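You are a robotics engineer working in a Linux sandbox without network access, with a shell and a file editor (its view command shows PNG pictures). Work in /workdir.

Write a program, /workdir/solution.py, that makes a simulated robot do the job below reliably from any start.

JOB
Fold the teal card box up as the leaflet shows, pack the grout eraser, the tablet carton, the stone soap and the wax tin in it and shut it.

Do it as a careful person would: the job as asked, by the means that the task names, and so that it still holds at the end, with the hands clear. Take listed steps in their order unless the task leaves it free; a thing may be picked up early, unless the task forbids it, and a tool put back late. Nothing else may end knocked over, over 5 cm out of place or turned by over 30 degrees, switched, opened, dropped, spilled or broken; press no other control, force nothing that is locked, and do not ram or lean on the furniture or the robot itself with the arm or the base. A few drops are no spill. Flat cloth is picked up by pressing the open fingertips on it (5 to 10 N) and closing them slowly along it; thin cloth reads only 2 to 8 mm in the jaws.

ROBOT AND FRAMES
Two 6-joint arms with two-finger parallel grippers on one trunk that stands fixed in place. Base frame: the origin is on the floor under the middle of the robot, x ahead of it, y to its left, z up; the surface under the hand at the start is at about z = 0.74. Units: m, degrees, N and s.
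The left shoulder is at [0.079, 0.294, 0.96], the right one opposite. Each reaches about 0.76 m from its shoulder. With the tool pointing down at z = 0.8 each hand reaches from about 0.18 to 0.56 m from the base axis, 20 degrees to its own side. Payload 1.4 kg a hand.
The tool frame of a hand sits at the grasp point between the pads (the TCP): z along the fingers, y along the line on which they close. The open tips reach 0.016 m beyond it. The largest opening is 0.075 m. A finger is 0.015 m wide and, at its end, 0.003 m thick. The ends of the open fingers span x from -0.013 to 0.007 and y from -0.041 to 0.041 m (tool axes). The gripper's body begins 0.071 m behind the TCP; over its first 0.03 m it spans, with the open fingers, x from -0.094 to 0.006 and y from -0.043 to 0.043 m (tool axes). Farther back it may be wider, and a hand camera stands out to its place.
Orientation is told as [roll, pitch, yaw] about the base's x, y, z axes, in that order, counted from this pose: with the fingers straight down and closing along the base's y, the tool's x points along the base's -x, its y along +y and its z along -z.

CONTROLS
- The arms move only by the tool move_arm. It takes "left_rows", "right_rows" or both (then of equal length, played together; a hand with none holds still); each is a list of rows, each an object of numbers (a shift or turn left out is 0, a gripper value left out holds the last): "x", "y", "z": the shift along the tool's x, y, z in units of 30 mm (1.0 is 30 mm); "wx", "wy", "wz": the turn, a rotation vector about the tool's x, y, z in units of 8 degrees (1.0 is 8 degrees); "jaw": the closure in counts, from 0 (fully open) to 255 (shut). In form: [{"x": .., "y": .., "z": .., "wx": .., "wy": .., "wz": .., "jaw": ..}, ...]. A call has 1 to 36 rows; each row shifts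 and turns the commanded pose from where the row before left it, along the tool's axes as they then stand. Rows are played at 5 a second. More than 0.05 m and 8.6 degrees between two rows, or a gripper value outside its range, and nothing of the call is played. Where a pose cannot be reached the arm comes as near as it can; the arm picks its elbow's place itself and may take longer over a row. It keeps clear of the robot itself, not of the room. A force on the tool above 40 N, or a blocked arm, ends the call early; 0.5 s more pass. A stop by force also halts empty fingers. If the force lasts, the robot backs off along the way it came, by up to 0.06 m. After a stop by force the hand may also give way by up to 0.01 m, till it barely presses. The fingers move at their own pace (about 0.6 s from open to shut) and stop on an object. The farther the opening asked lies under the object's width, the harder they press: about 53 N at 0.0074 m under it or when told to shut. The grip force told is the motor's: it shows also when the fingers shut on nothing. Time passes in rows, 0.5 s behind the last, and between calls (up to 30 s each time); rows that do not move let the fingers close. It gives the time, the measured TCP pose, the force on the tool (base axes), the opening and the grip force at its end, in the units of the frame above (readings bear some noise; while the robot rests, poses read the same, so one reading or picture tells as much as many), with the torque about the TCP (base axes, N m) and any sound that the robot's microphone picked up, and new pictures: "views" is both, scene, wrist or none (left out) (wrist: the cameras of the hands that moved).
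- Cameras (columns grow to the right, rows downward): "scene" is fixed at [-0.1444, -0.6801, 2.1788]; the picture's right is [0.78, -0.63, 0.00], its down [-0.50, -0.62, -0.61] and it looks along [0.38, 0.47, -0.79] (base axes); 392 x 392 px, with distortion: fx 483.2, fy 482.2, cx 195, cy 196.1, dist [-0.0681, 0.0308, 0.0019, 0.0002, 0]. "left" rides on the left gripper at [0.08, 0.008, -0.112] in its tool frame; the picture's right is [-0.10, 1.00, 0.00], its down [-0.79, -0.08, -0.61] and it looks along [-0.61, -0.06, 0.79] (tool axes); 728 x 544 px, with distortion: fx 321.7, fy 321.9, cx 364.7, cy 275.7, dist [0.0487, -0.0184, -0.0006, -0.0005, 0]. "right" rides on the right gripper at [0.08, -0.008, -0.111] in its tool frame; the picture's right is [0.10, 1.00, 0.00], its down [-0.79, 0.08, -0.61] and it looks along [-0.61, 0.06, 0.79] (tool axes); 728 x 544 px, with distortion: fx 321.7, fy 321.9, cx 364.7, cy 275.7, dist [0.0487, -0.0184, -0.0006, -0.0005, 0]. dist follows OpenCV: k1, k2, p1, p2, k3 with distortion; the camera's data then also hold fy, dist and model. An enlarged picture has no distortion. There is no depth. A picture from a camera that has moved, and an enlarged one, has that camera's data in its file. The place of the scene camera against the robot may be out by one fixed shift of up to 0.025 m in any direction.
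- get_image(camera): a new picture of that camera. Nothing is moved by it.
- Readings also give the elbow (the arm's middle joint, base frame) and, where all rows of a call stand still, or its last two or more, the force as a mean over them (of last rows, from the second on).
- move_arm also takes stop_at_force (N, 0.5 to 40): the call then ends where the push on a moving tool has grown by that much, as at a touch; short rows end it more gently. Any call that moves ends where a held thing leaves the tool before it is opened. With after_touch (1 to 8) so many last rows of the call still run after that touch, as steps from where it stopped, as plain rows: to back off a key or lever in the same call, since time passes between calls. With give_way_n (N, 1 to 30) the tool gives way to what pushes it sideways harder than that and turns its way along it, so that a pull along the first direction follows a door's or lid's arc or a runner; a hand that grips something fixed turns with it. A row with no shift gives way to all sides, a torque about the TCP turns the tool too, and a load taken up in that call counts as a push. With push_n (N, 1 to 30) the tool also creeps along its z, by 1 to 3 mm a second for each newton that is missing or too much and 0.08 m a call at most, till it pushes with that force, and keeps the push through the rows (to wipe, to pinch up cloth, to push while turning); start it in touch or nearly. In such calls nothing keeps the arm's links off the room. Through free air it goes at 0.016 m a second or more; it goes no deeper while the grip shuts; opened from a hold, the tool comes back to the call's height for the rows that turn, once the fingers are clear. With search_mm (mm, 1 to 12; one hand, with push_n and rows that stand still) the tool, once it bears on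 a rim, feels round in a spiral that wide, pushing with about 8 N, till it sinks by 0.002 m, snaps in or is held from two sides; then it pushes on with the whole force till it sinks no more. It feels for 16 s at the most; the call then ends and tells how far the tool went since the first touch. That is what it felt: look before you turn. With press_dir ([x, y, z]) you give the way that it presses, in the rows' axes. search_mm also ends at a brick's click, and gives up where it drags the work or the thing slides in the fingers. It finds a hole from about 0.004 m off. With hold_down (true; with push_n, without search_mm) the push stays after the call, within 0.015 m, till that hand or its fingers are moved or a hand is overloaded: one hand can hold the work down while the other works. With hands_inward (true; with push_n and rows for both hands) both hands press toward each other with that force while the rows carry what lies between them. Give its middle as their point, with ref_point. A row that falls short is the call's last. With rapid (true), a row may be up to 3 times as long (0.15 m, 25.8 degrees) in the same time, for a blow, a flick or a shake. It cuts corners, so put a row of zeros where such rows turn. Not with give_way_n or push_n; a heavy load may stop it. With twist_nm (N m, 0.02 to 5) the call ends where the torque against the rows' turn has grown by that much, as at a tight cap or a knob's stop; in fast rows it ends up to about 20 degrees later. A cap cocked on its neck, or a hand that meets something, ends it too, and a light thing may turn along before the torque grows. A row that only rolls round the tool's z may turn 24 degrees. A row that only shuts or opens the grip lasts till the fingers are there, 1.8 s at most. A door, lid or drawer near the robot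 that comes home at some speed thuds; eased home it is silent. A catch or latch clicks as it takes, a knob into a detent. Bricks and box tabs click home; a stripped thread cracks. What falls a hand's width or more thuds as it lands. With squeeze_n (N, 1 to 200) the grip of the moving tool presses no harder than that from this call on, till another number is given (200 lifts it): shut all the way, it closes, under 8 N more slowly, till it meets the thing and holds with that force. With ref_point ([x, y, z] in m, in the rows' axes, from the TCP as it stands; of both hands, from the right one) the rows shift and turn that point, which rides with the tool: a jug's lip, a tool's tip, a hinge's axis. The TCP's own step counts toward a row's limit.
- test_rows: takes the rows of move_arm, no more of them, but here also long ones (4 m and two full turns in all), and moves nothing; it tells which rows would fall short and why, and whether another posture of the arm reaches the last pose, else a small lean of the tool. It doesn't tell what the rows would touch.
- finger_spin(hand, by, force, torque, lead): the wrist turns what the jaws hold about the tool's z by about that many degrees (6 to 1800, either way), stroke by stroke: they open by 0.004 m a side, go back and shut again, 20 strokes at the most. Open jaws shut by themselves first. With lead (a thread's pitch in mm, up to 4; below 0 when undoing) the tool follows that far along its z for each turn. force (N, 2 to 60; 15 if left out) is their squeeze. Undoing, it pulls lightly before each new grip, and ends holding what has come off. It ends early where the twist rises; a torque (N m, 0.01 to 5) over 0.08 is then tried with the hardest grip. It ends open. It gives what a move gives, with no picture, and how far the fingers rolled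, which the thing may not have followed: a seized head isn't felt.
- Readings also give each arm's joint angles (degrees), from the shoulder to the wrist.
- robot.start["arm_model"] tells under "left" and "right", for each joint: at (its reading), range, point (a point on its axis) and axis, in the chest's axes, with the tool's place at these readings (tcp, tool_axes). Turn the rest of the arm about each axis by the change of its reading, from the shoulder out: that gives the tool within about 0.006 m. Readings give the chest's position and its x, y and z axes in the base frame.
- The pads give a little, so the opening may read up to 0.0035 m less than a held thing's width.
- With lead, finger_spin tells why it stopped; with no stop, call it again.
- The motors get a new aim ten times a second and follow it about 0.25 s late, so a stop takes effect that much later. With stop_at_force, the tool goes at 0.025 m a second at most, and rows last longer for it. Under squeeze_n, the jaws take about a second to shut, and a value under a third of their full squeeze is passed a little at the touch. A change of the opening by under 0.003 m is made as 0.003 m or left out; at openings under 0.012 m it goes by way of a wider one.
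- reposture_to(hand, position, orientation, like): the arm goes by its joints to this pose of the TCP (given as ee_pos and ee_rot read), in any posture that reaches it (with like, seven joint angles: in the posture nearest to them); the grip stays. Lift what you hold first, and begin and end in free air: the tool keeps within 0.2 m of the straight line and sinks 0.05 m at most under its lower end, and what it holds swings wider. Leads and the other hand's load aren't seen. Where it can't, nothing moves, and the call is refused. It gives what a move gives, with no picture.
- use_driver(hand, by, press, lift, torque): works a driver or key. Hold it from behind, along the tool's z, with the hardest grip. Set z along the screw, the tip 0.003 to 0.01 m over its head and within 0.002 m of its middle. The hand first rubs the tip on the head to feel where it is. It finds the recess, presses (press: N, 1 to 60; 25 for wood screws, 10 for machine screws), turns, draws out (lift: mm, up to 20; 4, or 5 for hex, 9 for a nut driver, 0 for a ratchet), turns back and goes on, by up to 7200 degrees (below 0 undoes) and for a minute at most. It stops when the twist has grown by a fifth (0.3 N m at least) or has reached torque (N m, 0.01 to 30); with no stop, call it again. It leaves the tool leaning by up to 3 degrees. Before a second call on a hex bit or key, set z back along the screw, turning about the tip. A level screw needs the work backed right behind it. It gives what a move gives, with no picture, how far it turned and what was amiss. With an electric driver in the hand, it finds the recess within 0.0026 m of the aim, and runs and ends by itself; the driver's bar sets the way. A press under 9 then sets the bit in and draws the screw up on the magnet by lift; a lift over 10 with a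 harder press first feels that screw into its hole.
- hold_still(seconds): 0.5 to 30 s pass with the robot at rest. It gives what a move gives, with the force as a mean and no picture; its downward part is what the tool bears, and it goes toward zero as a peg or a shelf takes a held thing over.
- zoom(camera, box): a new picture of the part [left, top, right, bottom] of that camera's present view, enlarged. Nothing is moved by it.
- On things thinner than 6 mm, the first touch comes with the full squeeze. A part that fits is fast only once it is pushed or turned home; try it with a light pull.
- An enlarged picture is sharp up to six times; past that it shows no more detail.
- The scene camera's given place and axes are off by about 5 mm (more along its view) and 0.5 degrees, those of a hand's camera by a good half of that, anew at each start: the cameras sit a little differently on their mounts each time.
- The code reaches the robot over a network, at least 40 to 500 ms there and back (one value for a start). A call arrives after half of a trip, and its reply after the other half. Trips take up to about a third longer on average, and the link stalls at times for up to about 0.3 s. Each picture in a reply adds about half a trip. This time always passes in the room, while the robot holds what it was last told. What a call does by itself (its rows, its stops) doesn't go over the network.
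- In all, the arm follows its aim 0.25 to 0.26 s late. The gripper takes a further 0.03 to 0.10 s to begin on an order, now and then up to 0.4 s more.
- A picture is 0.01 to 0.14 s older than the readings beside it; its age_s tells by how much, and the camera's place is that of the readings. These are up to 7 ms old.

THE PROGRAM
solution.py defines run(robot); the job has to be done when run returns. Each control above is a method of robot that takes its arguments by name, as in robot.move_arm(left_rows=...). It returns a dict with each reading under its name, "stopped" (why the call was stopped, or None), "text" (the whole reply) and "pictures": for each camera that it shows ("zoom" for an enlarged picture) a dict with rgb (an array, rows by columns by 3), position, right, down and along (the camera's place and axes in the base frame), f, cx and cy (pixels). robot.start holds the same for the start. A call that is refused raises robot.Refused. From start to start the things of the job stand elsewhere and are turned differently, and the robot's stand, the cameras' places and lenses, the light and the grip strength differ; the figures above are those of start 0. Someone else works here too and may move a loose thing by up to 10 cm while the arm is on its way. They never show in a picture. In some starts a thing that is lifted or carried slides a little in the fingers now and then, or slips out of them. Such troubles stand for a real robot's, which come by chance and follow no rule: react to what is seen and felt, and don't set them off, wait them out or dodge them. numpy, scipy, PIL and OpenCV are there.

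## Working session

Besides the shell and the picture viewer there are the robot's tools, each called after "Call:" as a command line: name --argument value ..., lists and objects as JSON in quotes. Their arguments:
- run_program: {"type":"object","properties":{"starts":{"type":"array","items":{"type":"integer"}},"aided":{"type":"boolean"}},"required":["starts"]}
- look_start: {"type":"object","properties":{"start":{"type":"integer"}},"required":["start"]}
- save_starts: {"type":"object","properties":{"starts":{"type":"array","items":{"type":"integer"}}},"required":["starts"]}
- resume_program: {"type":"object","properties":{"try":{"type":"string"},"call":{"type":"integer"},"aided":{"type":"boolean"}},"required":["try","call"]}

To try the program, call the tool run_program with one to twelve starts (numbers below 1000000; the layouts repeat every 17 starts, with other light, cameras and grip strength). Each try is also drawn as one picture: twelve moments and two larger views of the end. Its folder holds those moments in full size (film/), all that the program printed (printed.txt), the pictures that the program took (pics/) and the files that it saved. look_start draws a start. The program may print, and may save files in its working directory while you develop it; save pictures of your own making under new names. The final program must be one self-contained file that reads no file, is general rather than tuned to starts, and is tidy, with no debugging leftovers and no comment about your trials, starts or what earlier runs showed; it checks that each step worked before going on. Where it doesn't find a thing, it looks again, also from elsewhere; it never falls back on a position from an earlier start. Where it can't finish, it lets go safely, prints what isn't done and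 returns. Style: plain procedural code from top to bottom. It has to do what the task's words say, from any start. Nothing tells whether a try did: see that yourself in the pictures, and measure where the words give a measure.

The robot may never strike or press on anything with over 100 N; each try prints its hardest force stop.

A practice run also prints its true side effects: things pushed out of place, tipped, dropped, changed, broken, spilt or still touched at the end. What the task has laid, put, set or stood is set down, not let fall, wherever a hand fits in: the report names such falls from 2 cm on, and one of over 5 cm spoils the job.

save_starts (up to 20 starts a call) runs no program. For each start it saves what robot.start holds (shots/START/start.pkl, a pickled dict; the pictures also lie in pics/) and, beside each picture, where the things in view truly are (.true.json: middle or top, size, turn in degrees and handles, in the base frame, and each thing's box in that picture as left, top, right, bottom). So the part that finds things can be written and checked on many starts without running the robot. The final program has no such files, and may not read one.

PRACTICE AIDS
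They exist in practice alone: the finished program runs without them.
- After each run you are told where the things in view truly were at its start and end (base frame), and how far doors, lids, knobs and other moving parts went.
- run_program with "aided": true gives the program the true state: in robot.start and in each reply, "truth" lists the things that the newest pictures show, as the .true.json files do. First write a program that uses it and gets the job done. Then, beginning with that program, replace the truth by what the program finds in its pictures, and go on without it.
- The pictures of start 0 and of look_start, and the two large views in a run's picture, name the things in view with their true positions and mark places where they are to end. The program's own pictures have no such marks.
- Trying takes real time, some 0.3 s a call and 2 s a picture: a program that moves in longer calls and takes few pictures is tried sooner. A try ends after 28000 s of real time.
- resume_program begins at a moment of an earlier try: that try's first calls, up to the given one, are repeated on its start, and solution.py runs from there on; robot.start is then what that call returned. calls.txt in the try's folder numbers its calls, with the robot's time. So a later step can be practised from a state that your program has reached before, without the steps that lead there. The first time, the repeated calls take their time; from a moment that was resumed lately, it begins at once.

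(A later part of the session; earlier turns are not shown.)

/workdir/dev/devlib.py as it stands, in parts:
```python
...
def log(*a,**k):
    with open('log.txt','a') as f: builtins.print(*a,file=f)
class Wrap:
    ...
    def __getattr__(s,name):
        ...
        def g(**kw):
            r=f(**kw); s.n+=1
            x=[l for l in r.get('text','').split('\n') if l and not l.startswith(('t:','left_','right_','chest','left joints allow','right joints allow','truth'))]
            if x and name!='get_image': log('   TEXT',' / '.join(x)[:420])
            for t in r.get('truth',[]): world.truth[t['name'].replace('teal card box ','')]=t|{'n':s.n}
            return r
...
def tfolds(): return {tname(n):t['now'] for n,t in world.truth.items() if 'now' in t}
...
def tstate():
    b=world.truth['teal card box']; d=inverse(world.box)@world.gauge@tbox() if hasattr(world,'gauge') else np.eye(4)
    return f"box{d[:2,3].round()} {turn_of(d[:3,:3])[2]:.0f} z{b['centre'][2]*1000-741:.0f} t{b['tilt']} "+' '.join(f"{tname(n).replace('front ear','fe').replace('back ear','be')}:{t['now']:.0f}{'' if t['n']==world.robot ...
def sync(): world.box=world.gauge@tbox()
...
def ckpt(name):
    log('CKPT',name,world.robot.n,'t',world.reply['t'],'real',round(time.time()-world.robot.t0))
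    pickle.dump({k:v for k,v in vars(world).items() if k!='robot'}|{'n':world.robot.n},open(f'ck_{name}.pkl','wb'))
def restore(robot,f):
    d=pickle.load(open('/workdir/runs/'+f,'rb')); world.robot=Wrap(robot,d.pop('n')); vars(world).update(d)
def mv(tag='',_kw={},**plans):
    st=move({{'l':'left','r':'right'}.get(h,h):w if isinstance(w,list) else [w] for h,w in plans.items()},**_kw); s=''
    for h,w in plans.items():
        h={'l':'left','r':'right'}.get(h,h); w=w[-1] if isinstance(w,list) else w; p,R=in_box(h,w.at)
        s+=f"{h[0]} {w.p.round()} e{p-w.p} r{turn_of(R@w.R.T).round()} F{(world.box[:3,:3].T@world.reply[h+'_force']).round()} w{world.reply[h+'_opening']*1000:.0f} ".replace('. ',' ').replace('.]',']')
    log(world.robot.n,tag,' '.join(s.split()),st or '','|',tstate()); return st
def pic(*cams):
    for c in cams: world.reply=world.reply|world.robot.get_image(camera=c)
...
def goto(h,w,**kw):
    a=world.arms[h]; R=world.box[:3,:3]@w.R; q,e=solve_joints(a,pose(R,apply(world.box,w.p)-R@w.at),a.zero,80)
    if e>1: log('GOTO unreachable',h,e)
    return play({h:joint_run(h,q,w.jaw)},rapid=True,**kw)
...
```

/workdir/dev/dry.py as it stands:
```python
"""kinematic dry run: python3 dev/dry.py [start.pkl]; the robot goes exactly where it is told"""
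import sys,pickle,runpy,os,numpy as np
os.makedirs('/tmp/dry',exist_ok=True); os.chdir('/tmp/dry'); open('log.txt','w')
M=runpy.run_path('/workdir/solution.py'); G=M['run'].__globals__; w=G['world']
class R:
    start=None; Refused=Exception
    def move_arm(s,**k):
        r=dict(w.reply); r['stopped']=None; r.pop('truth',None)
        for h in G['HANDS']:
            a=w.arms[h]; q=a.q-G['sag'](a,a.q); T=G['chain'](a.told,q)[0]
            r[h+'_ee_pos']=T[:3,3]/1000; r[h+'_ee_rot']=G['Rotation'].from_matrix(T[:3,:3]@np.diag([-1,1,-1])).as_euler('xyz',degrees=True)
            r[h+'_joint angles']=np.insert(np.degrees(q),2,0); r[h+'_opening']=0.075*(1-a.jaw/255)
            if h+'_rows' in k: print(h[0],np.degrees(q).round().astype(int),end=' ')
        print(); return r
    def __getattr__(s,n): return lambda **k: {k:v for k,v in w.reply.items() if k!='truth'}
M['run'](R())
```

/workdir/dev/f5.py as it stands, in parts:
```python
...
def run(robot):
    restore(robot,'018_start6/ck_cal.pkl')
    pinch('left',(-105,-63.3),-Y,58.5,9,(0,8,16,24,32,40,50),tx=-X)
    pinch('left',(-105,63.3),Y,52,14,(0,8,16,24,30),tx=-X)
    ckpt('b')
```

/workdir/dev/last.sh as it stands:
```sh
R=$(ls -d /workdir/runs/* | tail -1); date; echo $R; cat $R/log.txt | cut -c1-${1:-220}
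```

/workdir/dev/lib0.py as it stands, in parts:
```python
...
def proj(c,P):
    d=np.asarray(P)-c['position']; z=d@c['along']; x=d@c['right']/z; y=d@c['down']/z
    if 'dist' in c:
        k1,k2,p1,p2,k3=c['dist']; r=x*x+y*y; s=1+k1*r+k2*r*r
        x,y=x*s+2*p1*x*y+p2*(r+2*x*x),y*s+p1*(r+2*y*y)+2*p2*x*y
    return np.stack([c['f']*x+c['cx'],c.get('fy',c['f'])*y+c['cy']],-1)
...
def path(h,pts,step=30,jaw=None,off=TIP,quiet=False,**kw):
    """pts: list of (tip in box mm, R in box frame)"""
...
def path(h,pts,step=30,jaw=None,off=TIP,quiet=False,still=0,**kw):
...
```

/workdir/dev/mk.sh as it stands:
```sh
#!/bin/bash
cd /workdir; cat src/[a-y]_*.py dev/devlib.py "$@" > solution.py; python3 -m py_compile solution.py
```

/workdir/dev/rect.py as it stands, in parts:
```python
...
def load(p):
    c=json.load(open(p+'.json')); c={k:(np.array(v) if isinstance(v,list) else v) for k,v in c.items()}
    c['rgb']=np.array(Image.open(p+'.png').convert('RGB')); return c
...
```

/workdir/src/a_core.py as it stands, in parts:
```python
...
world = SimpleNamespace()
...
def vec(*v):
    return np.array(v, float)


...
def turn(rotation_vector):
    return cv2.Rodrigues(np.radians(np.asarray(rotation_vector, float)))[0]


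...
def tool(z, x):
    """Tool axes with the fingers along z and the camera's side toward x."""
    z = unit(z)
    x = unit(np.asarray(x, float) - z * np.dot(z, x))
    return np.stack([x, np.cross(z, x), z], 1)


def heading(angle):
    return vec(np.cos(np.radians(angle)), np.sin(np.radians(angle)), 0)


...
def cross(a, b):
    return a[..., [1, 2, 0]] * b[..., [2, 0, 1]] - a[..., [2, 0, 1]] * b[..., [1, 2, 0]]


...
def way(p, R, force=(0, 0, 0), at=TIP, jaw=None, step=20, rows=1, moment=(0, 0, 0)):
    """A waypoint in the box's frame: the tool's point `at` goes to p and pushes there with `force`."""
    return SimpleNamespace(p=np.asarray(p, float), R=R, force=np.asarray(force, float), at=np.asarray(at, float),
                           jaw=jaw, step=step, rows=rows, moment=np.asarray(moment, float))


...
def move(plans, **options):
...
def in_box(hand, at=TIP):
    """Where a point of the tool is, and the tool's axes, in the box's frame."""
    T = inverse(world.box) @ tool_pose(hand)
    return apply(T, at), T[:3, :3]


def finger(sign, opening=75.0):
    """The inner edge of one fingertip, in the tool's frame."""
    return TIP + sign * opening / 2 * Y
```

```bash
cd /workdir; sed -i 's/(0,8,16,24,32,40,50),tx=-X/(0,8,16,24,32,40),tx=-X/; s/(0,8,16,24,30),tx=-X/(0,10,20,30,40,50,60,70),tx=-X/' dev/f5.py; dev/mk.sh dev/f5.py;  python3 dev/dry.py | cut -c1-70 | paste -sd' '; grep GOTO /tmp/dry/log.txt
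```

```text
l [ 40  26 120  34  90 -69]  l [ 40  32 121  28  90 -69]  l [ 40  31 121  28  90 -69]  l [ 39  36 112  40  88 -70]  l [ 38  41 103  51  86 -72]  l [ 37  47  92  62  85 -73]  l [ 36  54  81  74  83 -74]  l [ 35  62  68  86  82 -76]  l [ 35  60  70  85  82 -76]  l [ 37  39  90  70  85 -73]  l [ 33  67  45  74  89 -76]  l [ 33  69  49  68  89 -76]  l [ 33  69  48  68  89 -76]  l [ 34  58  69  50  91 -75]  l [ 34  51  84  35  93 -75]  l [ 35  45  97  19  95 -74]  l [ 36  41 108   4  97 -74]  l [ 37  39 118 -13  99 -75]  l [ 38  40 127 -31 102 -75]  l [ 39  44 133 -50 105 -77]  l [ 39  43 132 -48 104 -77]  l [ 36  33 104  18  96 -74] 
```

Call:
resume_program --try "runs/018_start6" --call 17 --aided true

```text
start 6: the program ran to its end; ended at 80 s after 26 calls; force stops 0; side effects: none; picture: runs/024_start6/film.png
truly, at the start (base frame, m): teal card box middle [0.367, -0.004, 0.741], turned -111.0 degrees; grout eraser middle [0.466, -0.254, 0.753], turned -9.0 degrees; teal card box inside top [0.369, -0.005, 0.743], turned -111.0 degrees; tablet carton middle [0.553, -0.34, 0.753], turned -9.0 degrees; stone soap middle [0.565, -0.269, 0.753], turned -9.0 degrees; wax tin middle [0.455, -0.325, 0.753], turned -99.0 degrees; teal card box wall top middle [0.26, 0.038, 0.741], turned to -0.0 degrees (shut 90.0, open 0.0); teal card box front wall middle [0.284, 0.028, 0.741], turned to -0.0 degrees (shut 90.0, open 0.0); teal card box inner wall middle [0.237, 0.047, 0.741], turned to 0.0 degrees (shut 90.0, open 0.0); teal card box right front ear middle [0.242, -0.072, 0.741], turned to -0.0 degrees (shut 90.0, open 0.0); teal card box left front ear middle [0.322, 0.131, 0.741], turned to -0.0 degrees (shut 90.0, open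 0.0); teal card box right side middle [0.328, -0.106, 0.741], turned to 0.0 degrees (shut 90.0, open 0.0); teal card box left side middle [0.407, 0.097, 0.741], turned to 0.0 degrees (shut 90.0, open 0.0); teal card box back wall middle [0.451, -0.037, 0.741], turned to -0.0 degrees (shut 90.0, open 0.0); grey goods tray middle [0.51, -0.297, 0.746], turned -99.0 degrees; teal card box right back ear middle [0.41, -0.138, 0.741], turned to 0.0 degrees (shut 90.0, open 0.0)
truly, at the end (base frame, m): teal card box middle [0.36, -0.004, 0.741], turned -109.0 degrees; grout eraser middle [0.466, -0.254, 0.753], turned -9.0 degrees; teal card box inside top [0.362, -0.005, 0.743], turned -109.0 degrees; tablet carton middle [0.553, -0.34, 0.753], turned -9.0 degrees; stone soap middle [0.565, -0.269, 0.753], turned -9.0 degrees; wax tin middle [0.455, -0.325, 0.753], turned -99.0 degrees; teal card box left back ear middle [0.479, 0.069, 0.746], turned to 9.1 degrees (shut 90.0, open 0.0); teal card box left side middle [0.396, 0.099, 0.741], turned to -0.0 degrees (shut 90.0, open 0.0); teal card box left lid wing middle [0.559, 0.031, 0.742], turned to 0.0 degrees (shut 90.0, open 0.0); teal card box back wall middle [0.444, -0.034, 0.742], turned to 0.0 degrees (shut 90.0, open 0.0); teal card box lid middle [0.523, -0.062, 0.742], turned to -0.0 degrees (shut 90.0, open 0.0); teal card box left front ear middle [0.31, 0.129, 0.742], turned to 1.0 degrees (shut 90.0, open 0.0); teal card box front wall middle [0.276, 0.026, 0.742], turned to 0.2 degrees (shut 90.0, open 0.0); teal card box lid flap middle [0.598, -0.088, 0.741], turned to 0.0 degrees (shut 90.0, open 0.0); teal card box wall top middle [0.251, 0.034, 0.742], turned to -0.0 degrees (shut 90.0, open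 0.0); teal card box right back ear middle [0.407, -0.136, 0.742], turned to 0.1 degrees (shut 90.0, open 0.0)
truly, parts that move: teal card box wall top turns from 90 (shut) to 0 (open) degrees: -0 at the start, -0 to -0 on the way, -0 at the end; teal card box front wall turns from 90 (shut) to 0 (open) degrees: -0 at the start, -0 to 0.2 on the way, 0.2 at the end; teal card box inner wall turns from 90 (shut) to 0 (open) degrees: 0 at the start, 0 to 0 on the way, -0 at the end; teal card box right front ear turns from 90 (shut) to 0 (open) degrees: -0 at the start, -0 to -0 on the way, 0 at the end; teal card box left front ear turns from 90 (shut) to 0 (open) degrees: -0 at the start, -0 to 15.6 on the way, 1 at the end; teal card box right side turns from 90 (shut) to 0 (open) degrees: 0 at the start, 0 to 0 on the way, -0 at the end; teal card box left side turns from 90 (shut) to 0 (open) degrees: 0 at the start, -0.1 to 0 on the way, -0 at the end; teal card box back wall turns from 90 (shut) to 0 (open) degrees: -0 at the start, -0.1 to 0.2 on the way, 0 at the end
```

```bash
cd /workdir; bash dev/last.sh
```

```text
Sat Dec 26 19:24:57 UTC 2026
/workdir/runs/024_start6
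19  l [-105 -88 1] e[-0.2 -2.1 -0.6] r[-1 0 -0] F[ 0 -1 17] w66  | box[0. 0.] 0 z1 t0 
a 6.077251098171388
20 th0 l [-105 -57 3] e[ 0.4 -2.8 -0.6] r[-0 0 -0] F[ 1 2 14] w61  | box[1. 0.] 0 z1 t0 
    g 1.8
21 th8 l [-105 -57 3] e[-1.2 -2.3 -1.2] r[-1 1 -0] F[-0 -3 16] w61  | box[1. 0.] 0 z1 t0 fe-:8
    g 0.9
22 th16 l [-105 -57 3] e[-0.5 -1.4 -1 ] r[-0 1 -0] F[ 0 -2 16] w61  | box[1. 0.] 0 z1 t0 fe-:16
    g 0.0
23 th24 l [-105 -57 3] e[-0.3 -1.2 -1 ] r[-0 1 -1] F[ 1 -2 15] w61  | box[1. 0.] 0 z1 t0 fe-:1
    g 0.0
24 th32 l [-105 -57 3] e[ 0.1 -0.1 -1.5] r[-0 0 -1] F[-0 -1 13] w57  | box[1. 0.] 0 z1 t0 fe-:1
    g 0.0
25 th40 l [-105 -57 3] e[ 0.3 -0.1 -2 ] r[-0 -0 -1] F[ 1 -1 13] w57  | box[1. 0.] 0 z1 t0 fe-:1
    g 0.1
26 open l [-105 -57 3] e[ 0.9 -2.8 1 ] r[-1 -0 -1] F[-0 5 6] w75  | box[1. 0.] 0 z1 t0 fe-:1
27 up l [-105 -47 60] e[-0.3 -0 -1.6] r[-0 0 0] F[1 4 0] w75  | box[1. 0.] 0 z1 t0 fe-:1
box[1. 0.] 0 z1 t0 fe-:1
31  l [-105 82 1] e[ 2.1 -1.3 -1.9] r[-1 -0 -0] F[-0 -4 14] w64  | box[ 1. -1.] 0 z0 t0 be-:1 fe-:1
a 14.082227953107804
32 th0 l [-105 49 3] e[ 2.2 -0.4 -1.4] r[-0 -0 -0] F[-0 -4 15] w63  | box[ 1. -1.] 0 z0 t0 be-:1 fe-:1
    g 3.4
33 th10 l [-105 49 3] e[ 3.2 -0.8 -1 ] r[-0 -0 -0] F[ 0 3 13] w62  | box[ 1. -1.] 0 z1 t0 be-:10 fe-:1
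    g 7.2
34 th20 l [-105 49 3] e[ 2.4 -0.9 -1 ] r[-0 -0 -0] F[ 1 3 14] w61  | box[ 1. -1.] 0 z1 t0 be-:20 fe-:1
    g 4.0
35 th30 l [-105 49 3] e[ 3.1 -0.9 -1.1] r[-0 -1 -0] F[ 1 -0 15] w60  | box[ 1. -1.] 0 z1 t0 be-:30 fe-:1
    g 0.1
36 th40 l [-105 49 3] e[ 3.5 -0.2 -1.7] r[ 0 -1 -0] F[ 1 0 15] w57  | box[ 2. -2.] 0 z1 t0 be-:9 fe-:1
    g 0.0
37 th50 l [-105 49 3] e[ 1.9 0.3 -1.4] r[ 1 -1 -0] F[ 1 0 13] w57  | box[ 2. -2.] 0 z1 t0 be-:9 fe-:1
    g 0.0
38 th60 l [-105 49 3] e[ 2.3 -0.9 -3 ] r[ 1 -1 -0] F[-0 -3 15] w53  | box[ 2. -2.] 0 z1 t0 be-:9 fe-:1
    g 0.1
   TEXT stops so far: 1 / stopped in row 2 (left hand): the arm was blocked (hand on something outside); the commanded pose is now the measured one
39 th70 l [-105 49 3] e[3.2 6.7 5.9] r[ 3 -1 -0] F[ 0 1 -1] w54 stopped in row 2 (left hand): the arm was blocked (hand on something outside); the commanded pose is now the measured one | box[ 2. -2.] 0 z0 t0 be-:9 fe-:1
    g 0.1
   TEXT stops so far: 1
40 open l [-105 49 3] e[2.3 3.3 0.5] r[ 1 -0 -1] F[-0 -1 7] w74  | box[ 2. -2.] 0 z1 t0 be-:9 fe-:1
   TEXT stops so far: 1
41 up l [-105 39 60] e[ 0.4 -5.7 -12.9] r[-3 1 -0] F[-1 -3 0] w75  | box[ 3. -7.] 2 z0 t0 be-:9 fe-:1
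   TEXT stops so far: 1
box[ 3. -7.] 2 z0 t0 be-:9 fe-:1
CKPT b 43 t 79.5 real 120
```

```bash
cd /workdir; sed -i "s/'right joints allow','truth'/'right joints allow','truth','stops so far'/" dev/devlib.py; cat > dev/f6.py <<'E'
def pinch(h,hinge,out,L,groups,press=14,tx=None,slide=2.5):
    H=vec(*hinge,0); ax=np.cross(out,Z); R0=tool(-Z,tx); sg=int(np.sign(R0[:,1]@out)); Rr=lambda r: turn(ax*r)@R0; B=finger(sg,75)
    goto(h,way(H+out*(L+3)+Z*30,Rr(-3),at=B,jaw=75))
    mv(**{h:[way(H+out*(L+3)+Z*5,Rr(-3),at=B),way(H+out*(L+3),Rr(-3),(0,0,-5),at=B,step=3),way(H+out*(L+3-37.5)+Z*1.4,Rr(-2.2),(0,0,-press),rows=3),way(H+out*(L-34)+Z*1.4,Rr(-2.4),(0,0,-press),jaw=67,rows=3)]})
    a=68-L; log('g',world.reply[h+'_gripper_force'])
    for ths in groups:
      ws=[]
      for th in ths:
        a-=slide
        e=vec(a+L*np.cos(np.radians(th)),L*np.sin(np.radians(th))-2.8); w=np.linalg.norm(e); rho=np.degrees(np.arctan2(e[1],e[0]))
        ws.append(way(H-out*a+Z*2.8,Rr(rho),(0,0,-press),at=finger(-sg,w),jaw=w-2))
      mv(f'th{th}',**{h:ws}); o=world.reply[h+'_opening']*1000; log('    g',world.reply[h+'_gripper_force'],in_box(h,finger(sg,o))[0],in_box(h,finger(-sg,o))[0],w,rho)
    mv('open',**{h:[way(H-out*a+Z*2.8,Rr(rho),(0,0,-3),at=finger(-sg,w),rows=2),way(H-out*a+Z*8,Rr(rho),at=finger(-sg,w)),way(H-out*a+Z*60,Rr(rho/2),at=finger(-sg,75),jaw=75)]})
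    world.reply=world.robot.hold_still(seconds=1); pic(h); log(tstate())
def run(robot):
    restore(robot,'018_start6/ck_cal.pkl')
    pinch('left',(86.5,-20),X,45,[(4,12,20,28,36,44)],press=26,tx=-Y)
    ckpt('b')
E
dev/mk.sh dev/f6.py;  python3 dev/dry.py | cut -c1-70 | paste -sd' '; grep GOTO /tmp/dry/log.txt
```

```text
l [54 66 47 72 92 35]  l [54 68 50 66 91 35]  l [42 53 84 31 57 27]  l [49 53 65 56 74 32] 
```

Call:
resume_program --try "runs/018_start6" --call 17 --aided true

```text
start 6: the program ran to its end; ended at 53 s after 6 calls; force stops 0; side effects: none; picture: runs/025_start6/film.png
truly, at the start (base frame, m): teal card box middle [0.367, -0.004, 0.741], turned -111.0 degrees; grout eraser middle [0.466, -0.254, 0.753], turned -9.0 degrees; teal card box inside top [0.369, -0.005, 0.743], turned -111.0 degrees; tablet carton middle [0.553, -0.34, 0.753], turned -9.0 degrees; stone soap middle [0.565, -0.269, 0.753], turned -9.0 degrees; wax tin middle [0.455, -0.325, 0.753], turned -99.0 degrees; teal card box wall top middle [0.26, 0.038, 0.741], turned to -0.0 degrees (shut 90.0, open 0.0); teal card box front wall middle [0.284, 0.028, 0.741], turned to -0.0 degrees (shut 90.0, open 0.0); teal card box inner wall middle [0.237, 0.047, 0.741], turned to 0.0 degrees (shut 90.0, open 0.0); teal card box right front ear middle [0.242, -0.072, 0.741], turned to -0.0 degrees (shut 90.0, open 0.0); teal card box left front ear middle [0.322, 0.131, 0.741], turned to -0.0 degrees (shut 90.0, open 0.0); teal card box right side middle [0.328, -0.106, 0.741], turned to 0.0 degrees (shut 90.0, open 0.0); teal card box left side middle [0.407, 0.097, 0.741], turned to 0.0 degrees (shut 90.0, open 0.0); teal card box back wall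 middle [0.451, -0.037, 0.741], turned to -0.0 degrees (shut 90.0, open 0.0); grey goods tray middle [0.51, -0.297, 0.746], turned -99.0 degrees; teal card box right back ear middle [0.41, -0.138, 0.741], turned to 0.0 degrees (shut 90.0, open 0.0)
truly, at the end (base frame, m): teal card box middle [0.371, 0.0, 0.742], turned -112.0 degrees; grout eraser middle [0.466, -0.254, 0.753], turned -9.0 degrees; teal card box inside top [0.373, 0.0, 0.743], turned -112.0 degrees; tablet carton middle [0.553, -0.34, 0.753], turned -9.0 degrees; stone soap middle [0.565, -0.269, 0.753], turned -9.0 degrees; wax tin middle [0.455, -0.325, 0.753], turned -99.0 degrees; teal card box right side middle [0.33, -0.101, 0.742], turned to 0.4 degrees (shut 90.0, open 0.0); teal card box right front ear middle [0.245, -0.066, 0.742], turned to 0.4 degrees (shut 90.0, open 0.0); teal card box right back ear middle [0.412, -0.134, 0.742], turned to 0.1 degrees (shut 90.0, open 0.0); teal card box front wall middle [0.288, 0.034, 0.742], turned to 0.4 degrees (shut 90.0, open 0.0); teal card box wall top middle [0.264, 0.044, 0.742], turned to -0.0 degrees (shut 90.0, open 0.0); teal card box back wall middle [0.454, -0.034, 0.742], turned to 0.0 degrees (shut 90.0, open 0.0); teal card box inner wall middle [0.241, 0.054, 0.742], turned to -0.0 degrees (shut 90.0, open 0.0); teal card box right lid wing middle [0.496, -0.158, 0.742], turned to 0.0 degrees (shut 90.0, open 0.0); teal card box left side middle [0.412, 0.101, 0.741], turned to -0.0 degrees (shut 90.0, open 0.0); teal card box lid middle [0.531, -0.065, 0.742], turned to -0.0 degrees (shut 90.0, open 0.0)
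truly, parts that move: teal card box wall top turns from 90 (shut) to 0 (open) degrees: -0 at the start, -0 to -0 on the way, -0 at the end; teal card box front wall turns from 90 (shut) to 0 (open) degrees: -0 at the start, -0 to 0.6 on the way, 0.4 at the end; teal card box inner wall turns from 90 (shut) to 0 (open) degrees: 0 at the start, 0 to 0 on the way, -0 at the end; teal card box right front ear turns from 90 (shut) to 0 (open) degrees: -0 at the start, -0 to 0.4 on the way, 0.4 at the end; teal card box left front ear turns from 90 (shut) to 0 (open) degrees: -0 at the start, -0 to 0.3 on the way, 0.3 at the end; teal card box right side turns from 90 (shut) to 0 (open) degrees: 0 at the start, 0 to 0.4 on the way, 0.4 at the end; teal card box left side turns from 90 (shut) to 0 (open) degrees: 0 at the start, 0 to 0 on the way, -0 at the end; teal card box back wall turns from 90 (shut) to 0 (open) degrees: -0 at the start, -0 to 0.1 on the way, 0 at the end
```

```bash
cd /workdir; bash dev/last.sh
```

```text
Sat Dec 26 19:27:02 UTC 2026
/workdir/runs/025_start6
19  l [ 98 -20 1] e[-0.1 -5.4 -2.2] r[-1 0 -0] F[-2 -2 27] w68  | box[2. 1.] 0 z0 t0 
g 3.3
20 th44 l [ 78 -20 3] e[-5.9 -6.2 -4.5] r[-1 1 -0] F[-1 -0 25] w47  | box[-2.  2.] -1 z0 t0 front:1
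    g 0.1 [112.3 -26.   25.4] [ 73.7 -26.2  -0.9] 49.393428175093916 35.18248231248524
21 open l [ 78 -20 60] e[-0.2 1.5 1.4] r[ 0 -1 -0] F[-2 -4 -0] w75  | box[-5.  2.] -1 z1 t0 
box[-5.  2.] -1 z1 t0 
CKPT b 23 t 52.3 real 39
```

```bash
cd /workdir; cat > dev/lay.py <<'E'
import pickle,numpy as np,cv2,json,glob,sys
sys.path.insert(0,'dev'); from rect import proj
from PIL import Image
ims=[]
for s in range(17):
    st=pickle.load(open(f'shots/{s}/start.pkl','rb')); c=st['pictures']['scene']
    u,v=np.meshgrid(np.arange(600,-500,-4)/1000,np.arange(900,50,-4)/1000); P=np.stack([v,u,0*u+0.74],-1)
    q=proj({k:np.array(x) if k!='model' else x for k,x in c.items()},P).astype(np.float32)
    im=cv2.remap(c['rgb'],q[...,0],q[...,1],1); im=np.clip(im*(150/np.percentile(im,80)),0,255).astype('uint8')
    px=lambda x,y:(int((600-y*1000)/4),int((900-x*1000)/4))
    for y in(0.3,-0.3): cv2.circle(im,px(0.06,y),120,(255,255,0),1)
    for x in (0.2,0.4,0.6): cv2.drawMarker(im,px(x,0),(255,0,0),0,5)
    T=json.load(open(glob.glob(f'shots/{s}/pics/*scene*.true.json')[0]))['things']
    for t in T:
        if t['name']=='grey goods tray':
            a=np.radians(t['yaw']); R=np.array([[np.cos(a),-np.sin(a)],[np.sin(a),np.cos(a)]]); cv2.polylines(im,[np.array([px(*(t['centre'][:2]+R@(np.array(k)*t['size'][:2]/2))) for k in((1,1),(1,-1),(-1,-1),(-1,1))])],True,(255,0,255),1)
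    cv2.putText(im,str(s),(4,16),0,0.6,(255,255,255),2); ims.append(im)
ims+= [ims[0]*0]*3
Image.fromarray(np.vstack([np.hstack(ims[i*5:i*5+5]) for i in range(4)])).save('dev/o.png')
E
python3 dev/lay.py
```

```text
(no output)
```

View /workdir/dev/o.png

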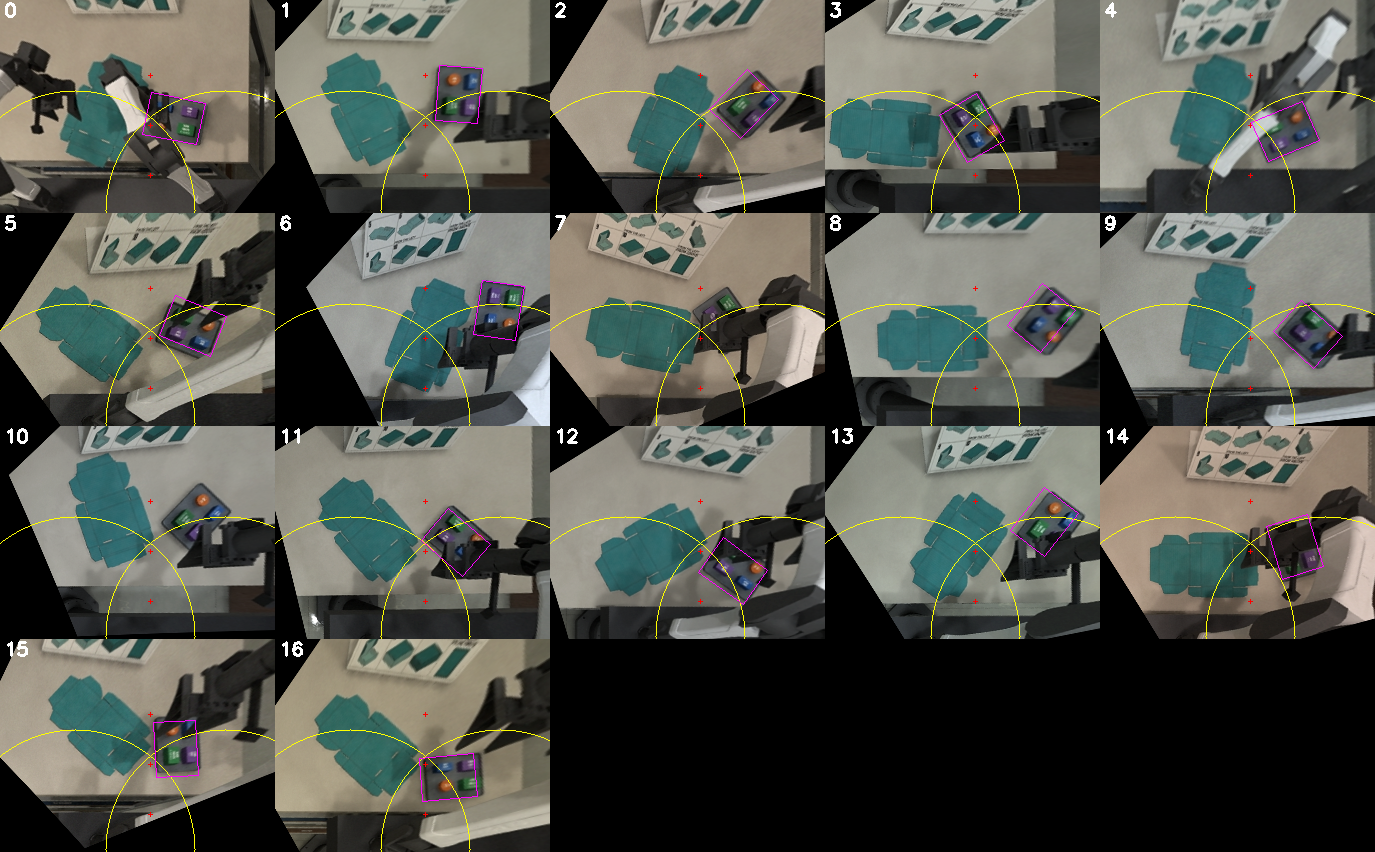

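```bash
cd /workdir; cat > dev/f7.py <<'E'
def pinch(h,hinge,out,L,ths,press=14,tx=None,slide=2.5,sq=2,pitch=0):
    sync(); H=vec(*hinge,0); ax=np.cross(out,Z); R0=turn(out*pitch)@tool(-Z,tx); sg=int(np.sign(R0[:,1]@out)); Rr=lambda r: turn(ax*r)@R0; B=finger(sg,75)
    goto(h,way(H+out*(L+3)+Z*20,Rr(-3),at=B,jaw=75))
    mv(**{h:[way(H+out*(L+3)+Z*5,Rr(-3),at=B),way(H+out*(L+3),Rr(-3),(0,0,-5),at=B,step=3),way(H+out*(L+3-37.5)+Z*1.4,Rr(-2.2),(0,0,-press*0.6),rows=2),way(H+out*(L-34)+Z*1.4,Rr(-2.4),(0,0,-press*0.6),jaw=68,rows=3)]})
    a=68-L; 
    for th in ths:
        a-=slide
        e=vec(a+L*np.cos(np.radians(th)),L*np.sin(np.radians(th))-2.8); w=np.linalg.norm(e); rho=np.degrees(np.arctan2(e[1],e[0]))
        move({h:[way(H-out*a+Z*2.8,Rr(rho),(0,0,-press),at=finger(-sg,w),jaw=w-sq)]}); o=world.reply[h+'_opening']*1000
        log(th,f'cmd {w-sq:.1f} o {o:.1f} g',world.reply[h+'_gripper_force'],in_box(h,finger(sg,o))[0],in_box(h,finger(-sg,o))[0],(world.box[:3,:3].T@world.reply[h+'_force']).round(),tstate())
        if th>10 and tfolds()['side+']<th/2: break
    mv('open',**{h:[way(H-out*a+Z*2.8,Rr(rho),(0,0,-3),at=finger(-sg,w),rows=2),way(H-out*a+Z*8,Rr(rho),at=finger(-sg,w)),way(H-out*a+Z*30,Rr(rho/2),at=finger(-sg,75),jaw=75)]})
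    return tfolds()['side+']>5
def run(robot):
    restore(robot,'018_start6/ck_cal.pkl')
    pinch('left',(86.5,-20),X,45,(-2,4,10,15,20,25,30,36,42),press=26,tx=-Y,slide=2.9) or pinch('left',(86.5,-20),X,45,(-2,4,10,15,20,25,30,36,42),press=26,tx=-Y,slide=0,sq=5)
    ckpt('b')
E
dev/mk.sh dev/f7.py
```

```text
(no output)
```

Call:
resume_program --try "runs/018_start6" --call 17 --aided true

```text
start 6: the program ran to its end; ended at 68 s after 19 calls; force stops 1, the hardest at 40 N; side effects: none; picture: runs/026_start6/film.png
truly, at the start (base frame, m): teal card box middle [0.367, -0.004, 0.741], turned -111.0 degrees; grout eraser middle [0.466, -0.254, 0.753], turned -9.0 degrees; teal card box inside top [0.369, -0.005, 0.743], turned -111.0 degrees; tablet carton middle [0.553, -0.34, 0.753], turned -9.0 degrees; stone soap middle [0.565, -0.269, 0.753], turned -9.0 degrees; wax tin middle [0.455, -0.325, 0.753], turned -99.0 degrees; teal card box wall top middle [0.26, 0.038, 0.741], turned to -0.0 degrees (shut 90.0, open 0.0); teal card box front wall middle [0.284, 0.028, 0.741], turned to -0.0 degrees (shut 90.0, open 0.0); teal card box inner wall middle [0.237, 0.047, 0.741], turned to 0.0 degrees (shut 90.0, open 0.0); teal card box right front ear middle [0.242, -0.072, 0.741], turned to -0.0 degrees (shut 90.0, open 0.0); teal card box left front ear middle [0.322, 0.131, 0.741], turned to -0.0 degrees (shut 90.0, open 0.0); teal card box right side middle [0.328, -0.106, 0.741], turned to 0.0 degrees (shut 90.0, open 0.0); teal card box left side middle [0.407, 0.097, 0.741], turned to 0.0 degrees (shut 90.0, open 0.0); teal card box back wall middle [0.451, -0.037, 0.741], turned to -0.0 degrees (shut 90.0, open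 0.0); grey goods tray middle [0.51, -0.297, 0.746], turned -99.0 degrees; teal card box right back ear middle [0.41, -0.138, 0.741], turned to 0.0 degrees (shut 90.0, open 0.0)
truly, at the end (base frame, m): teal card box middle [0.372, 0.001, 0.742], turned -112.0 degrees; grout eraser middle [0.466, -0.254, 0.753], turned -9.0 degrees; teal card box inside top [0.374, 0.0, 0.743], turned -112.0 degrees; tablet carton middle [0.553, -0.34, 0.753], turned -9.0 degrees; stone soap middle [0.565, -0.269, 0.753], turned -9.0 degrees; wax tin middle [0.455, -0.325, 0.753], turned -99.0 degrees; teal card box right side middle [0.331, -0.099, 0.748], turned to 15.6 degrees (shut 90.0, open 0.0); teal card box right front ear middle [0.246, -0.064, 0.748], turned to 0.5 degrees (shut 90.0, open 0.0); teal card box right back ear middle [0.413, -0.133, 0.748], turned to 0.0 degrees (shut 90.0, open 0.0); teal card box front wall middle [0.289, 0.035, 0.742], turned to 0.6 degrees (shut 90.0, open 0.0); teal card box wall top middle [0.265, 0.044, 0.742], turned to -0.0 degrees (shut 90.0, open 0.0); teal card box back wall middle [0.455, -0.033, 0.742], turned to -0.0 degrees (shut 90.0, open 0.0); teal card box inner wall middle [0.242, 0.054, 0.742], turned to -0.0 degrees (shut 90.0, open 0.0); teal card box right lid wing middle [0.498, -0.157, 0.742], turned to 0.1 degrees (shut 90.0, open 0.0); teal card box left side middle [0.413, 0.102, 0.742], turned to 0.1 degrees (shut 90.0, open 0.0); teal card box lid middle [0.532, -0.065, 0.742], turned to 0.0 degrees (shut 90.0, open 0.0)
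truly, parts that move: teal card box wall top turns from 90 (shut) to 0 (open) degrees: -0 at the start, -0 to -0 on the way, -0 at the end; teal card box front wall turns from 90 (shut) to 0 (open) degrees: -0 at the start, -0 to 0.8 on the way, 0.6 at the end; teal card box inner wall turns from 90 (shut) to 0 (open) degrees: 0 at the start, 0 to 0 on the way, -0 at the end; teal card box right front ear turns from 90 (shut) to 0 (open) degrees: -0 at the start, -0 to 0.5 on the way, 0.5 at the end; teal card box left front ear turns from 90 (shut) to 0 (open) degrees: -0 at the start, -0 to 0.2 on the way, 0.2 at the end; teal card box right side turns from 90 (shut) to 0 (open) degrees: 0 at the start, 0 to 40.6 on the way, 15.6 at the end; teal card box left side turns from 90 (shut) to 0 (open) degrees: 0 at the start, 0 to 0.1 on the way, 0.1 at the end; teal card box back wall turns from 90 (shut) to 0 (open) degrees: -0 at the start, -0 to 0.2 on the way, -0 at the end
```

```bash
cd /workdir; bash dev/last.sh
```

```text
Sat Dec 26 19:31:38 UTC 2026
/workdir/runs/026_start6
19  l [ 98 -20 1] e[-0.1 -4.2 -0.9] r[-1 0 -0] F[-2 -2 16] w69  | box[2. 1.] -0 z0 t0 
-2 cmd 63.2 o 63.7 g 0.2 [132.2 -25.5  -1.9] [ 68.6 -25.4   0.9] [-4. -2. 26.] box[1. 0.] -0 z0 t0 
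4 cmd 60.1 o 61.9 g 13.5 [128.8 -25.5  -0.6] [ 66.9 -25.8   0.1] [ 2.  3. 24.] box[1. 0.] -0 z0 t0 side+:3
10 cmd 56.8 o 58.5 g 8.4 [127.1 -25.6   3.4] [ 68.7 -25.8  -0. ] [ 2.  2. 25.] box[-0.  1.] -1 z0 t0 side+:8
   TEXT stopped in row 1 (left hand): the force on the tool passed its limit at 40 N (the readings are from after the stop); the commanded pose is now the measured one
15 cmd 53.6 o 53.3 g 0.0 [123.8 -29.3   9.2] [ 70.6 -29.5   5.5] [-1. -4.  2.] box[-2.  2.] -1 z0 t0 front:1
24 open l [ 75 -20 30] e[ 1.4 4.3 -3.8] r[ 1 -0 0] F[-3 -4 0] w75  | box[-4.  3.] -1 z0 t0 
26  l [ 98 -20 1] e[-0 3.4 -1 ] r[ 0 0 -0] F[ 1 1 16] w68  | box[ 1. -1.] -0 z0 t0 
-2 cmd 63.1 o 64.2 g 4.3 [132.2 -18.1  -2. ] [ 68.1 -17.8   0.8] [-3. -3. 27.] box[0. 0.] -0 z0 t0 front:1 side+:1
4 cmd 62.9 o 64.2 g 4.5 [129.3 -18.4  -0.5] [ 65.1 -18.2  -0.1] [ 2.  3. 26.] box[0. 0.] -0 z0 t0 front:1 side+:4
10 cmd 62.5 o 64.0 g 3.3 [128.1 -18.4   3.5] [ 64.2 -18.2  -0.2] [ 2.  2. 26.] box[0. 0.] -0 z0 t0 front:1 side+:9
15 cmd 62.1 o 63.2 g 13.7 [126.7 -18.5   7. ] [ 63.9 -18.4  -0.3] [ 1.  0. 26.] box[0. 0.] -0 z0 t0 front:1 side+:14
20 cmd 61.5 o 62.9 g 12.0 [125.4 -18.3  10.4] [ 63.4 -18.1  -0.1] [ 1.  2. 27.] box[0. 0.] -0 z0 t0 front:1 side+:19
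25 cmd 60.8 o 62.4 g 8.8 [123.7 -18.2  13.6] [ 63.  -18.   -0.6] [ 0.  2. 27.] box[0. 0.] -0 z0 t0 front:1 side+:24
30 cmd 60.0 o 61.6 g 5.2 [121.8 -18.4  17.4] [ 62.8 -18.2  -0.3] [ 2.  1. 28.] box[0. 0.] -0 z0 t0 front:1 side+:29
36 cmd 58.9 o 59.8 g 5.6 [119.5 -18.1  20.6] [ 63.5 -17.9  -0.5] [ 0.  1. 26.] box[0. 0.] -0 z0 t0 front:1 side+:35
42 cmd 57.7 o 57.5 g 4.1 [117.1 -18.1  24.2] [ 65.2 -17.9  -0.6] [ 1.  2. 27.] box[0. 0.] -0 z0 t0 front:1 side+:41
36 open l [ 64 -20 30] e[ 1.7 5.5 -3.7] r[ 1 -0 0] F[-2 -4 0] w75  | box[-2.  0.] -0 z1 t0 front:1 side+:16
CKPT b 36 t 67.8 real 78
```

```bash
cd /workdir; cat > dev/f8.py <<'E'
def stroke(h,hinge,out,L,th0,ths,press=20,tx=None,d=26,sq=4,rmax=32,name='side+'):
    sync(); H=vec(*hinge,0); ax=np.cross(out,Z); R0=tool(-Z,tx); sg=int(np.sign(R0[:,1]@out)); Rr=lambda r: turn(ax*r)@R0; A=H-out*d+Z*2.8
    v=lambda th: vec(d+L*np.cos(np.radians(th))+1.4*np.sin(np.radians(th)),L*np.sin(np.radians(th))-1.4-1.4*np.cos(np.radians(th)))
    mv(**{h:[way(A+Z*45,Rr(0),at=finger(-sg),jaw=75),way(A+Z*4,Rr(0),at=finger(-sg),step=12),way(A,Rr(0),(0,0,-press),at=finger(-sg),rows=3)]})
    e0=v(th0)[1]
    for th in ths:
        u=v(th); rho=min(rmax,np.degrees(np.arctan2(u[1],u[0])-np.arcsin(e0/np.linalg.norm(u)))); w=u@heading(rho)[:2]; s=sq*np.clip((75-(th-rho))/50,0,1)
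        move({h:[way(A,Rr(rho),(0,0,-press),at=finger(-sg,w),jaw=w-s)]}); o=world.reply[h+'_opening']*1000
        log(th,f'rho {rho:.0f} cmd {w-s:.1f} o {o:.1f} g',world.reply[h+'_gripper_force'],in_box(h,finger(-sg,o))[0],(world.box[:3,:3].T@world.reply[h+'_force']).round(),tstate())
    w2=min(75,w+25)
    mv('open',**{h:[way(A,Rr(rho),(0,0,-8),at=finger(-sg,w2),jaw=w2,rows=2),way(A,Rr(0),(0,0,-5),at=finger(-sg),jaw=75)]})
    return tfolds()[name]
def run(robot):
    restore(robot,'026_start6/ck_b.pkl')
    a=stroke('left',(86.5,-20),X,45,16,(16,30,45,55,65),tx=-Y)
    a=stroke('left',(86.5,-20),X,45,a,(a,50,62,75,87,100),tx=-Y)
    a=stroke('left',(86.5,-20),X,45,a,(a,90,100,110,120),tx=-Y)
    world.reply=world.robot.hold_still(seconds=5); log(tstate())
    mv(l=way((80,-20,80),tool(-Z,-Y))); pic('left')
    ckpt('c')
E
dev/mk.sh dev/f8.py
```

```text
(no output)
```

Call:
resume_program --try "runs/026_start6" --call 36 --aided true

```text
start 6: the program ran to its end; ended at 111 s after 25 calls; force stops 1, the hardest at 40 N; side effects: none; picture: runs/027_start6/film.png
truly, at the start (base frame, m): teal card box middle [0.367, -0.004, 0.741], turned -111.0 degrees; grout eraser middle [0.466, -0.254, 0.753], turned -9.0 degrees; teal card box inside top [0.369, -0.005, 0.743], turned -111.0 degrees; tablet carton middle [0.553, -0.34, 0.753], turned -9.0 degrees; stone soap middle [0.565, -0.269, 0.753], turned -9.0 degrees; wax tin middle [0.455, -0.325, 0.753], turned -99.0 degrees; teal card box wall top middle [0.26, 0.038, 0.741], turned to -0.0 degrees (shut 90.0, open 0.0); teal card box front wall middle [0.284, 0.028, 0.741], turned to -0.0 degrees (shut 90.0, open 0.0); teal card box inner wall middle [0.237, 0.047, 0.741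], turned to 0.0 degrees (shut 90.0, open 0.0); teal card box right front ear middle [0.242, -0.072, 0.741], turned to -0.0 degrees (shut 90.0, open 0.0); teal card box left front ear middle [0.322, 0.131, 0.741], turned to -0.0 degrees (shut 90.0, open 0.0); teal card box right side middle [0.328, -0.106, 0.741], turned to 0.0 degrees (shut 90.0, open 0.0); teal card box left side middle [0.407, 0.097, 0.741], turned to 0.0 degrees (shut 90.0, open 0.0); teal card box back wall middle [0.451, -0.037, 0.741], turned to -0.0 degrees (shut 90.0, open 0.0); grey goods tray middle [0.51, -0.297, 0.746], turned -99.0 degrees; teal card box right back ear middle [0.41, -0.138, 0.741], turned to 0.0 degrees (shut 90.0, open 0.0)
truly, at the end (base frame, m): teal card box middle [0.385, 0.018, 0.742], turned -114.0 degrees; grout eraser middle [0.466, -0.254, 0.753], turned -9.0 degrees; teal card box inside top [0.386, 0.018, 0.743], turned -114.0 degrees; tablet carton middle [0.553, -0.34, 0.753], turned -9.0 degrees; stone soap middle [0.565, -0.269, 0.753], turned -9.0 degrees; wax tin middle [0.455, -0.325, 0.753], turned -99.0 degrees; teal card box right side middle [0.342, -0.079, 0.752], turned to 28.1 degrees (shut 90.0, open 0.0); teal card box right front ear middle [0.258, -0.042, 0.752], turned to 0.3 degrees (shut 90.0, open 0.0); teal card box right back ear middle [0.423, -0.115, 0.752], turned to 0.0 degrees (shut 90.0, open 0.0); teal card box front wall middle [0.303, 0.054, 0.742], turned to 0.6 degrees (shut 90.0, open 0.0); teal card box wall top middle [0.279, 0.065, 0.742], turned to -0.1 degrees (shut 90.0, open 0.0); teal card box back wall middle [0.466, -0.018, 0.742], turned to 0.0 degrees (shut 90.0, open 0.0); teal card box inner wall middle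 [0.256, 0.075, 0.742], turned to -0.1 degrees (shut 90.0, open 0.0); teal card box right lid wing middle [0.506, -0.143, 0.742], turned to 0.7 degrees (shut 90.0, open 0.0); teal card box left side middle [0.429, 0.118, 0.742], turned to 0.1 degrees (shut 90.0, open 0.0); teal card box left front ear middle [0.345, 0.155, 0.742], turned to 0.4 degrees (shut 90.0, open 0.0)
truly, parts that move: teal card box wall top turns from 90 (shut) to 0 (open) degrees: -0 at the start, -0.1 to -0 on the way, -0.1 at the end; teal card box front wall turns from 90 (shut) to 0 (open) degrees: -0 at the start, -0 to 0.9 on the way, 0.6 at the end; teal card box inner wall turns from 90 (shut) to 0 (open) degrees: 0 at the start, -0.1 to 0 on the way, -0.1 at the end; teal card box right front ear turns from 90 (shut) to 0 (open) degrees: -0 at the start, -0 to 0.5 on the way, 0.3 at the end; teal card box left front ear turns from 90 (shut) to 0 (open) degrees: -0 at the start, -0 to 0.4 on the way, 0.4 at the end; teal card box right side turns from 90 (shut) to 0 (open) degrees: 0 at the start, 0 to 60.9 on the way, 28.1 at the end; teal card box left side turns from 90 (shut) to 0 (open) degrees: 0 at the start, 0 to 0.1 on the way, 0.1 at the end; teal card box back wall turns from 90 (shut) to 0 (open) degrees: -0 at the start, -0 to 0.2 on the way, 0 at the end
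```

```bash
cd /workdir; bash dev/last.sh
```

```text
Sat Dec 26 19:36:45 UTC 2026
/workdir/runs/027_start6
37  l [ 60 -20 3] e[ 0.4 1.6 -1.6] r[0 0 0] F[-0 -1 23] w75  | box[0. 0.] -0 z0 t0 front:1 side+:16
16 rho -0 cmd 65.6 o 67.6 g 11.2 [ 60.5 -17.3   1.7] [ 2.  3. 20.] box[0. 0.] -0 z0 t0 front:1 side+:16
30 rho 9 cmd 63.9 o 63.7 g 1.4 [ 62.2 -16.9   1.8] [ 0.  3. 20.] box[0. 0.] -0 z0 t0 front:1 side+:30
45 rho 18 cmd 61.2 o 60.6 g 1.2 [ 62.4 -16.7   1.8] [ 1.  2. 21.] box[0. 0.] -0 z0 t0 front:1 side+:41
55 rho 24 cmd 59.0 o 60.6 g 0.1 [ 62.1 -16.7   1.5] [-0.  2. 21.] box[0. 0.] -0 z0 t0 front:1 side+:44
65 rho 31 cmd 56.4 o 55.4 g 0.0 [ 64.1 -15.9   1.3] [ 1.  0. 20.] box[-4.  1.] -0 z0 t0 front:1 side+:18
43 open l [ 60 -20 3] e[5.7 4.6 0.2] r[ 1 -1 -0] F[-1 -4 6] w75  | box[-4.  1.] -0 z0 t0 front:1 side+:18
44  l [ 60 -20 3] e[ 2.5 1.1 -1.7] r[ 0 0 -0] F[-0 -1 24] w75  | box[0. 0.] -1 z0 t0 front:1 side+:18
18.5 rho 0 cmd 65.1 o 65.5 g 0.0 [ 63.2 -18.8   1.5] [ 2.  3. 20.] box[0. 0.] -1 z0 t0 front:1 side+:18
50 rho 20 cmd 60.0 o 60.3 g 0.0 [ 63.9 -17.9   1.2] [ 0.  1. 22.] box[-0.  1.] -1 z0 t0 front:1 side+:36
62 rho 27 cmd 57.0 o 56.9 g 0.1 [ 65.6 -17.7   1.4] [ 0.  2. 22.] box[-1.  1.] -1 z0 t0 front:1 side+:43
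75 rho 32 cmd 52.6 o 52.0 g 0.1 [ 67.  -17.2   1.1] [ 0. -0. 19.] box[-4.  2.] -1 z0 t0 front:1 side+:19
87 rho 32 cmd 46.7 o 45.8 g 0.0 [ 67.7 -17.    0.8] [ 0. -1. 21.] box[-3.  1.] -1 z0 t0 front:1 side+:19
100 rho 32 cmd 38.9 o 37.7 g 0.1 [ 68.3 -16.9   0.7] [ 1. -1. 23.] box[-3.  1.] -1 z0 t0 front:1 side+:19
51 open l [ 60 -20 3] e[10 3.8 0.2] r[ 1 -2 0] F[-2 -5 7] w75  | box[-3.  1.] -1 z0 t0 front:1 side+:19
52  l [ 60 -20 3] e[ 2.5 0.7 -1.6] r[ 0 0 -1] F[ 0 -0 23] w75  | box[-0.  1.] 0 z0 t0 front:1 side+:19
19.4 rho 0 cmd 64.9 o 64.7 g 0.1 [ 63.5 -19.2   1.5] [ 1.  0. 20.] box[0. 0.] 0 z0 t0 front:1 side+:19
90 rho 32 cmd 45.0 o 44.5 g 0.1 [ 71.8 -17.6   1. ] [ 3.  1. 20.] box[-5.  1.] 0 z0 t0 front:1 side+:57
100 rho 32 cmd 38.9 o 40.3 g 5.4 [ 74.1 -17.1   1. ] [ 3.  0. 20.] box[-9.  3.] -1 z0 t0 front:1 side+:53
110 rho 32 cmd 32.0 o 35.6 g 23.0 [ 75.5 -17.2   4.1] [ 2. -1. 24.] box[-10.   2.] -1 z0 t0 front:1 side+:56
120 rho 32 cmd 24.3 o 29.1 g 29.4 [ 76.6 -18.6   8.4] [ 2. -0. 26.] box[-10.   3.] -1 z0 t0 front:1 side+:61
58 open l [ 60 -20 3] e[8.9 4.5 0.1] r[ 1 -2 0] F[-1 -3 6] w75  | box[-14.   3.] -1 z0 t0 front:1 wing+:1 side+:28
box[-14.   3.] -1 z0 t0 front:1 wing+:1 side+:28
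60  l [ 80 -20 80] e[ 1.9 1.7 -5.8] r[ 1 -0 -0] F[-2 -3 -1] w75  | box[-15.   4.] -1 z1 t0 front:1 wing+:1 side+:28
CKPT c 61 t 110.8 real 92
```

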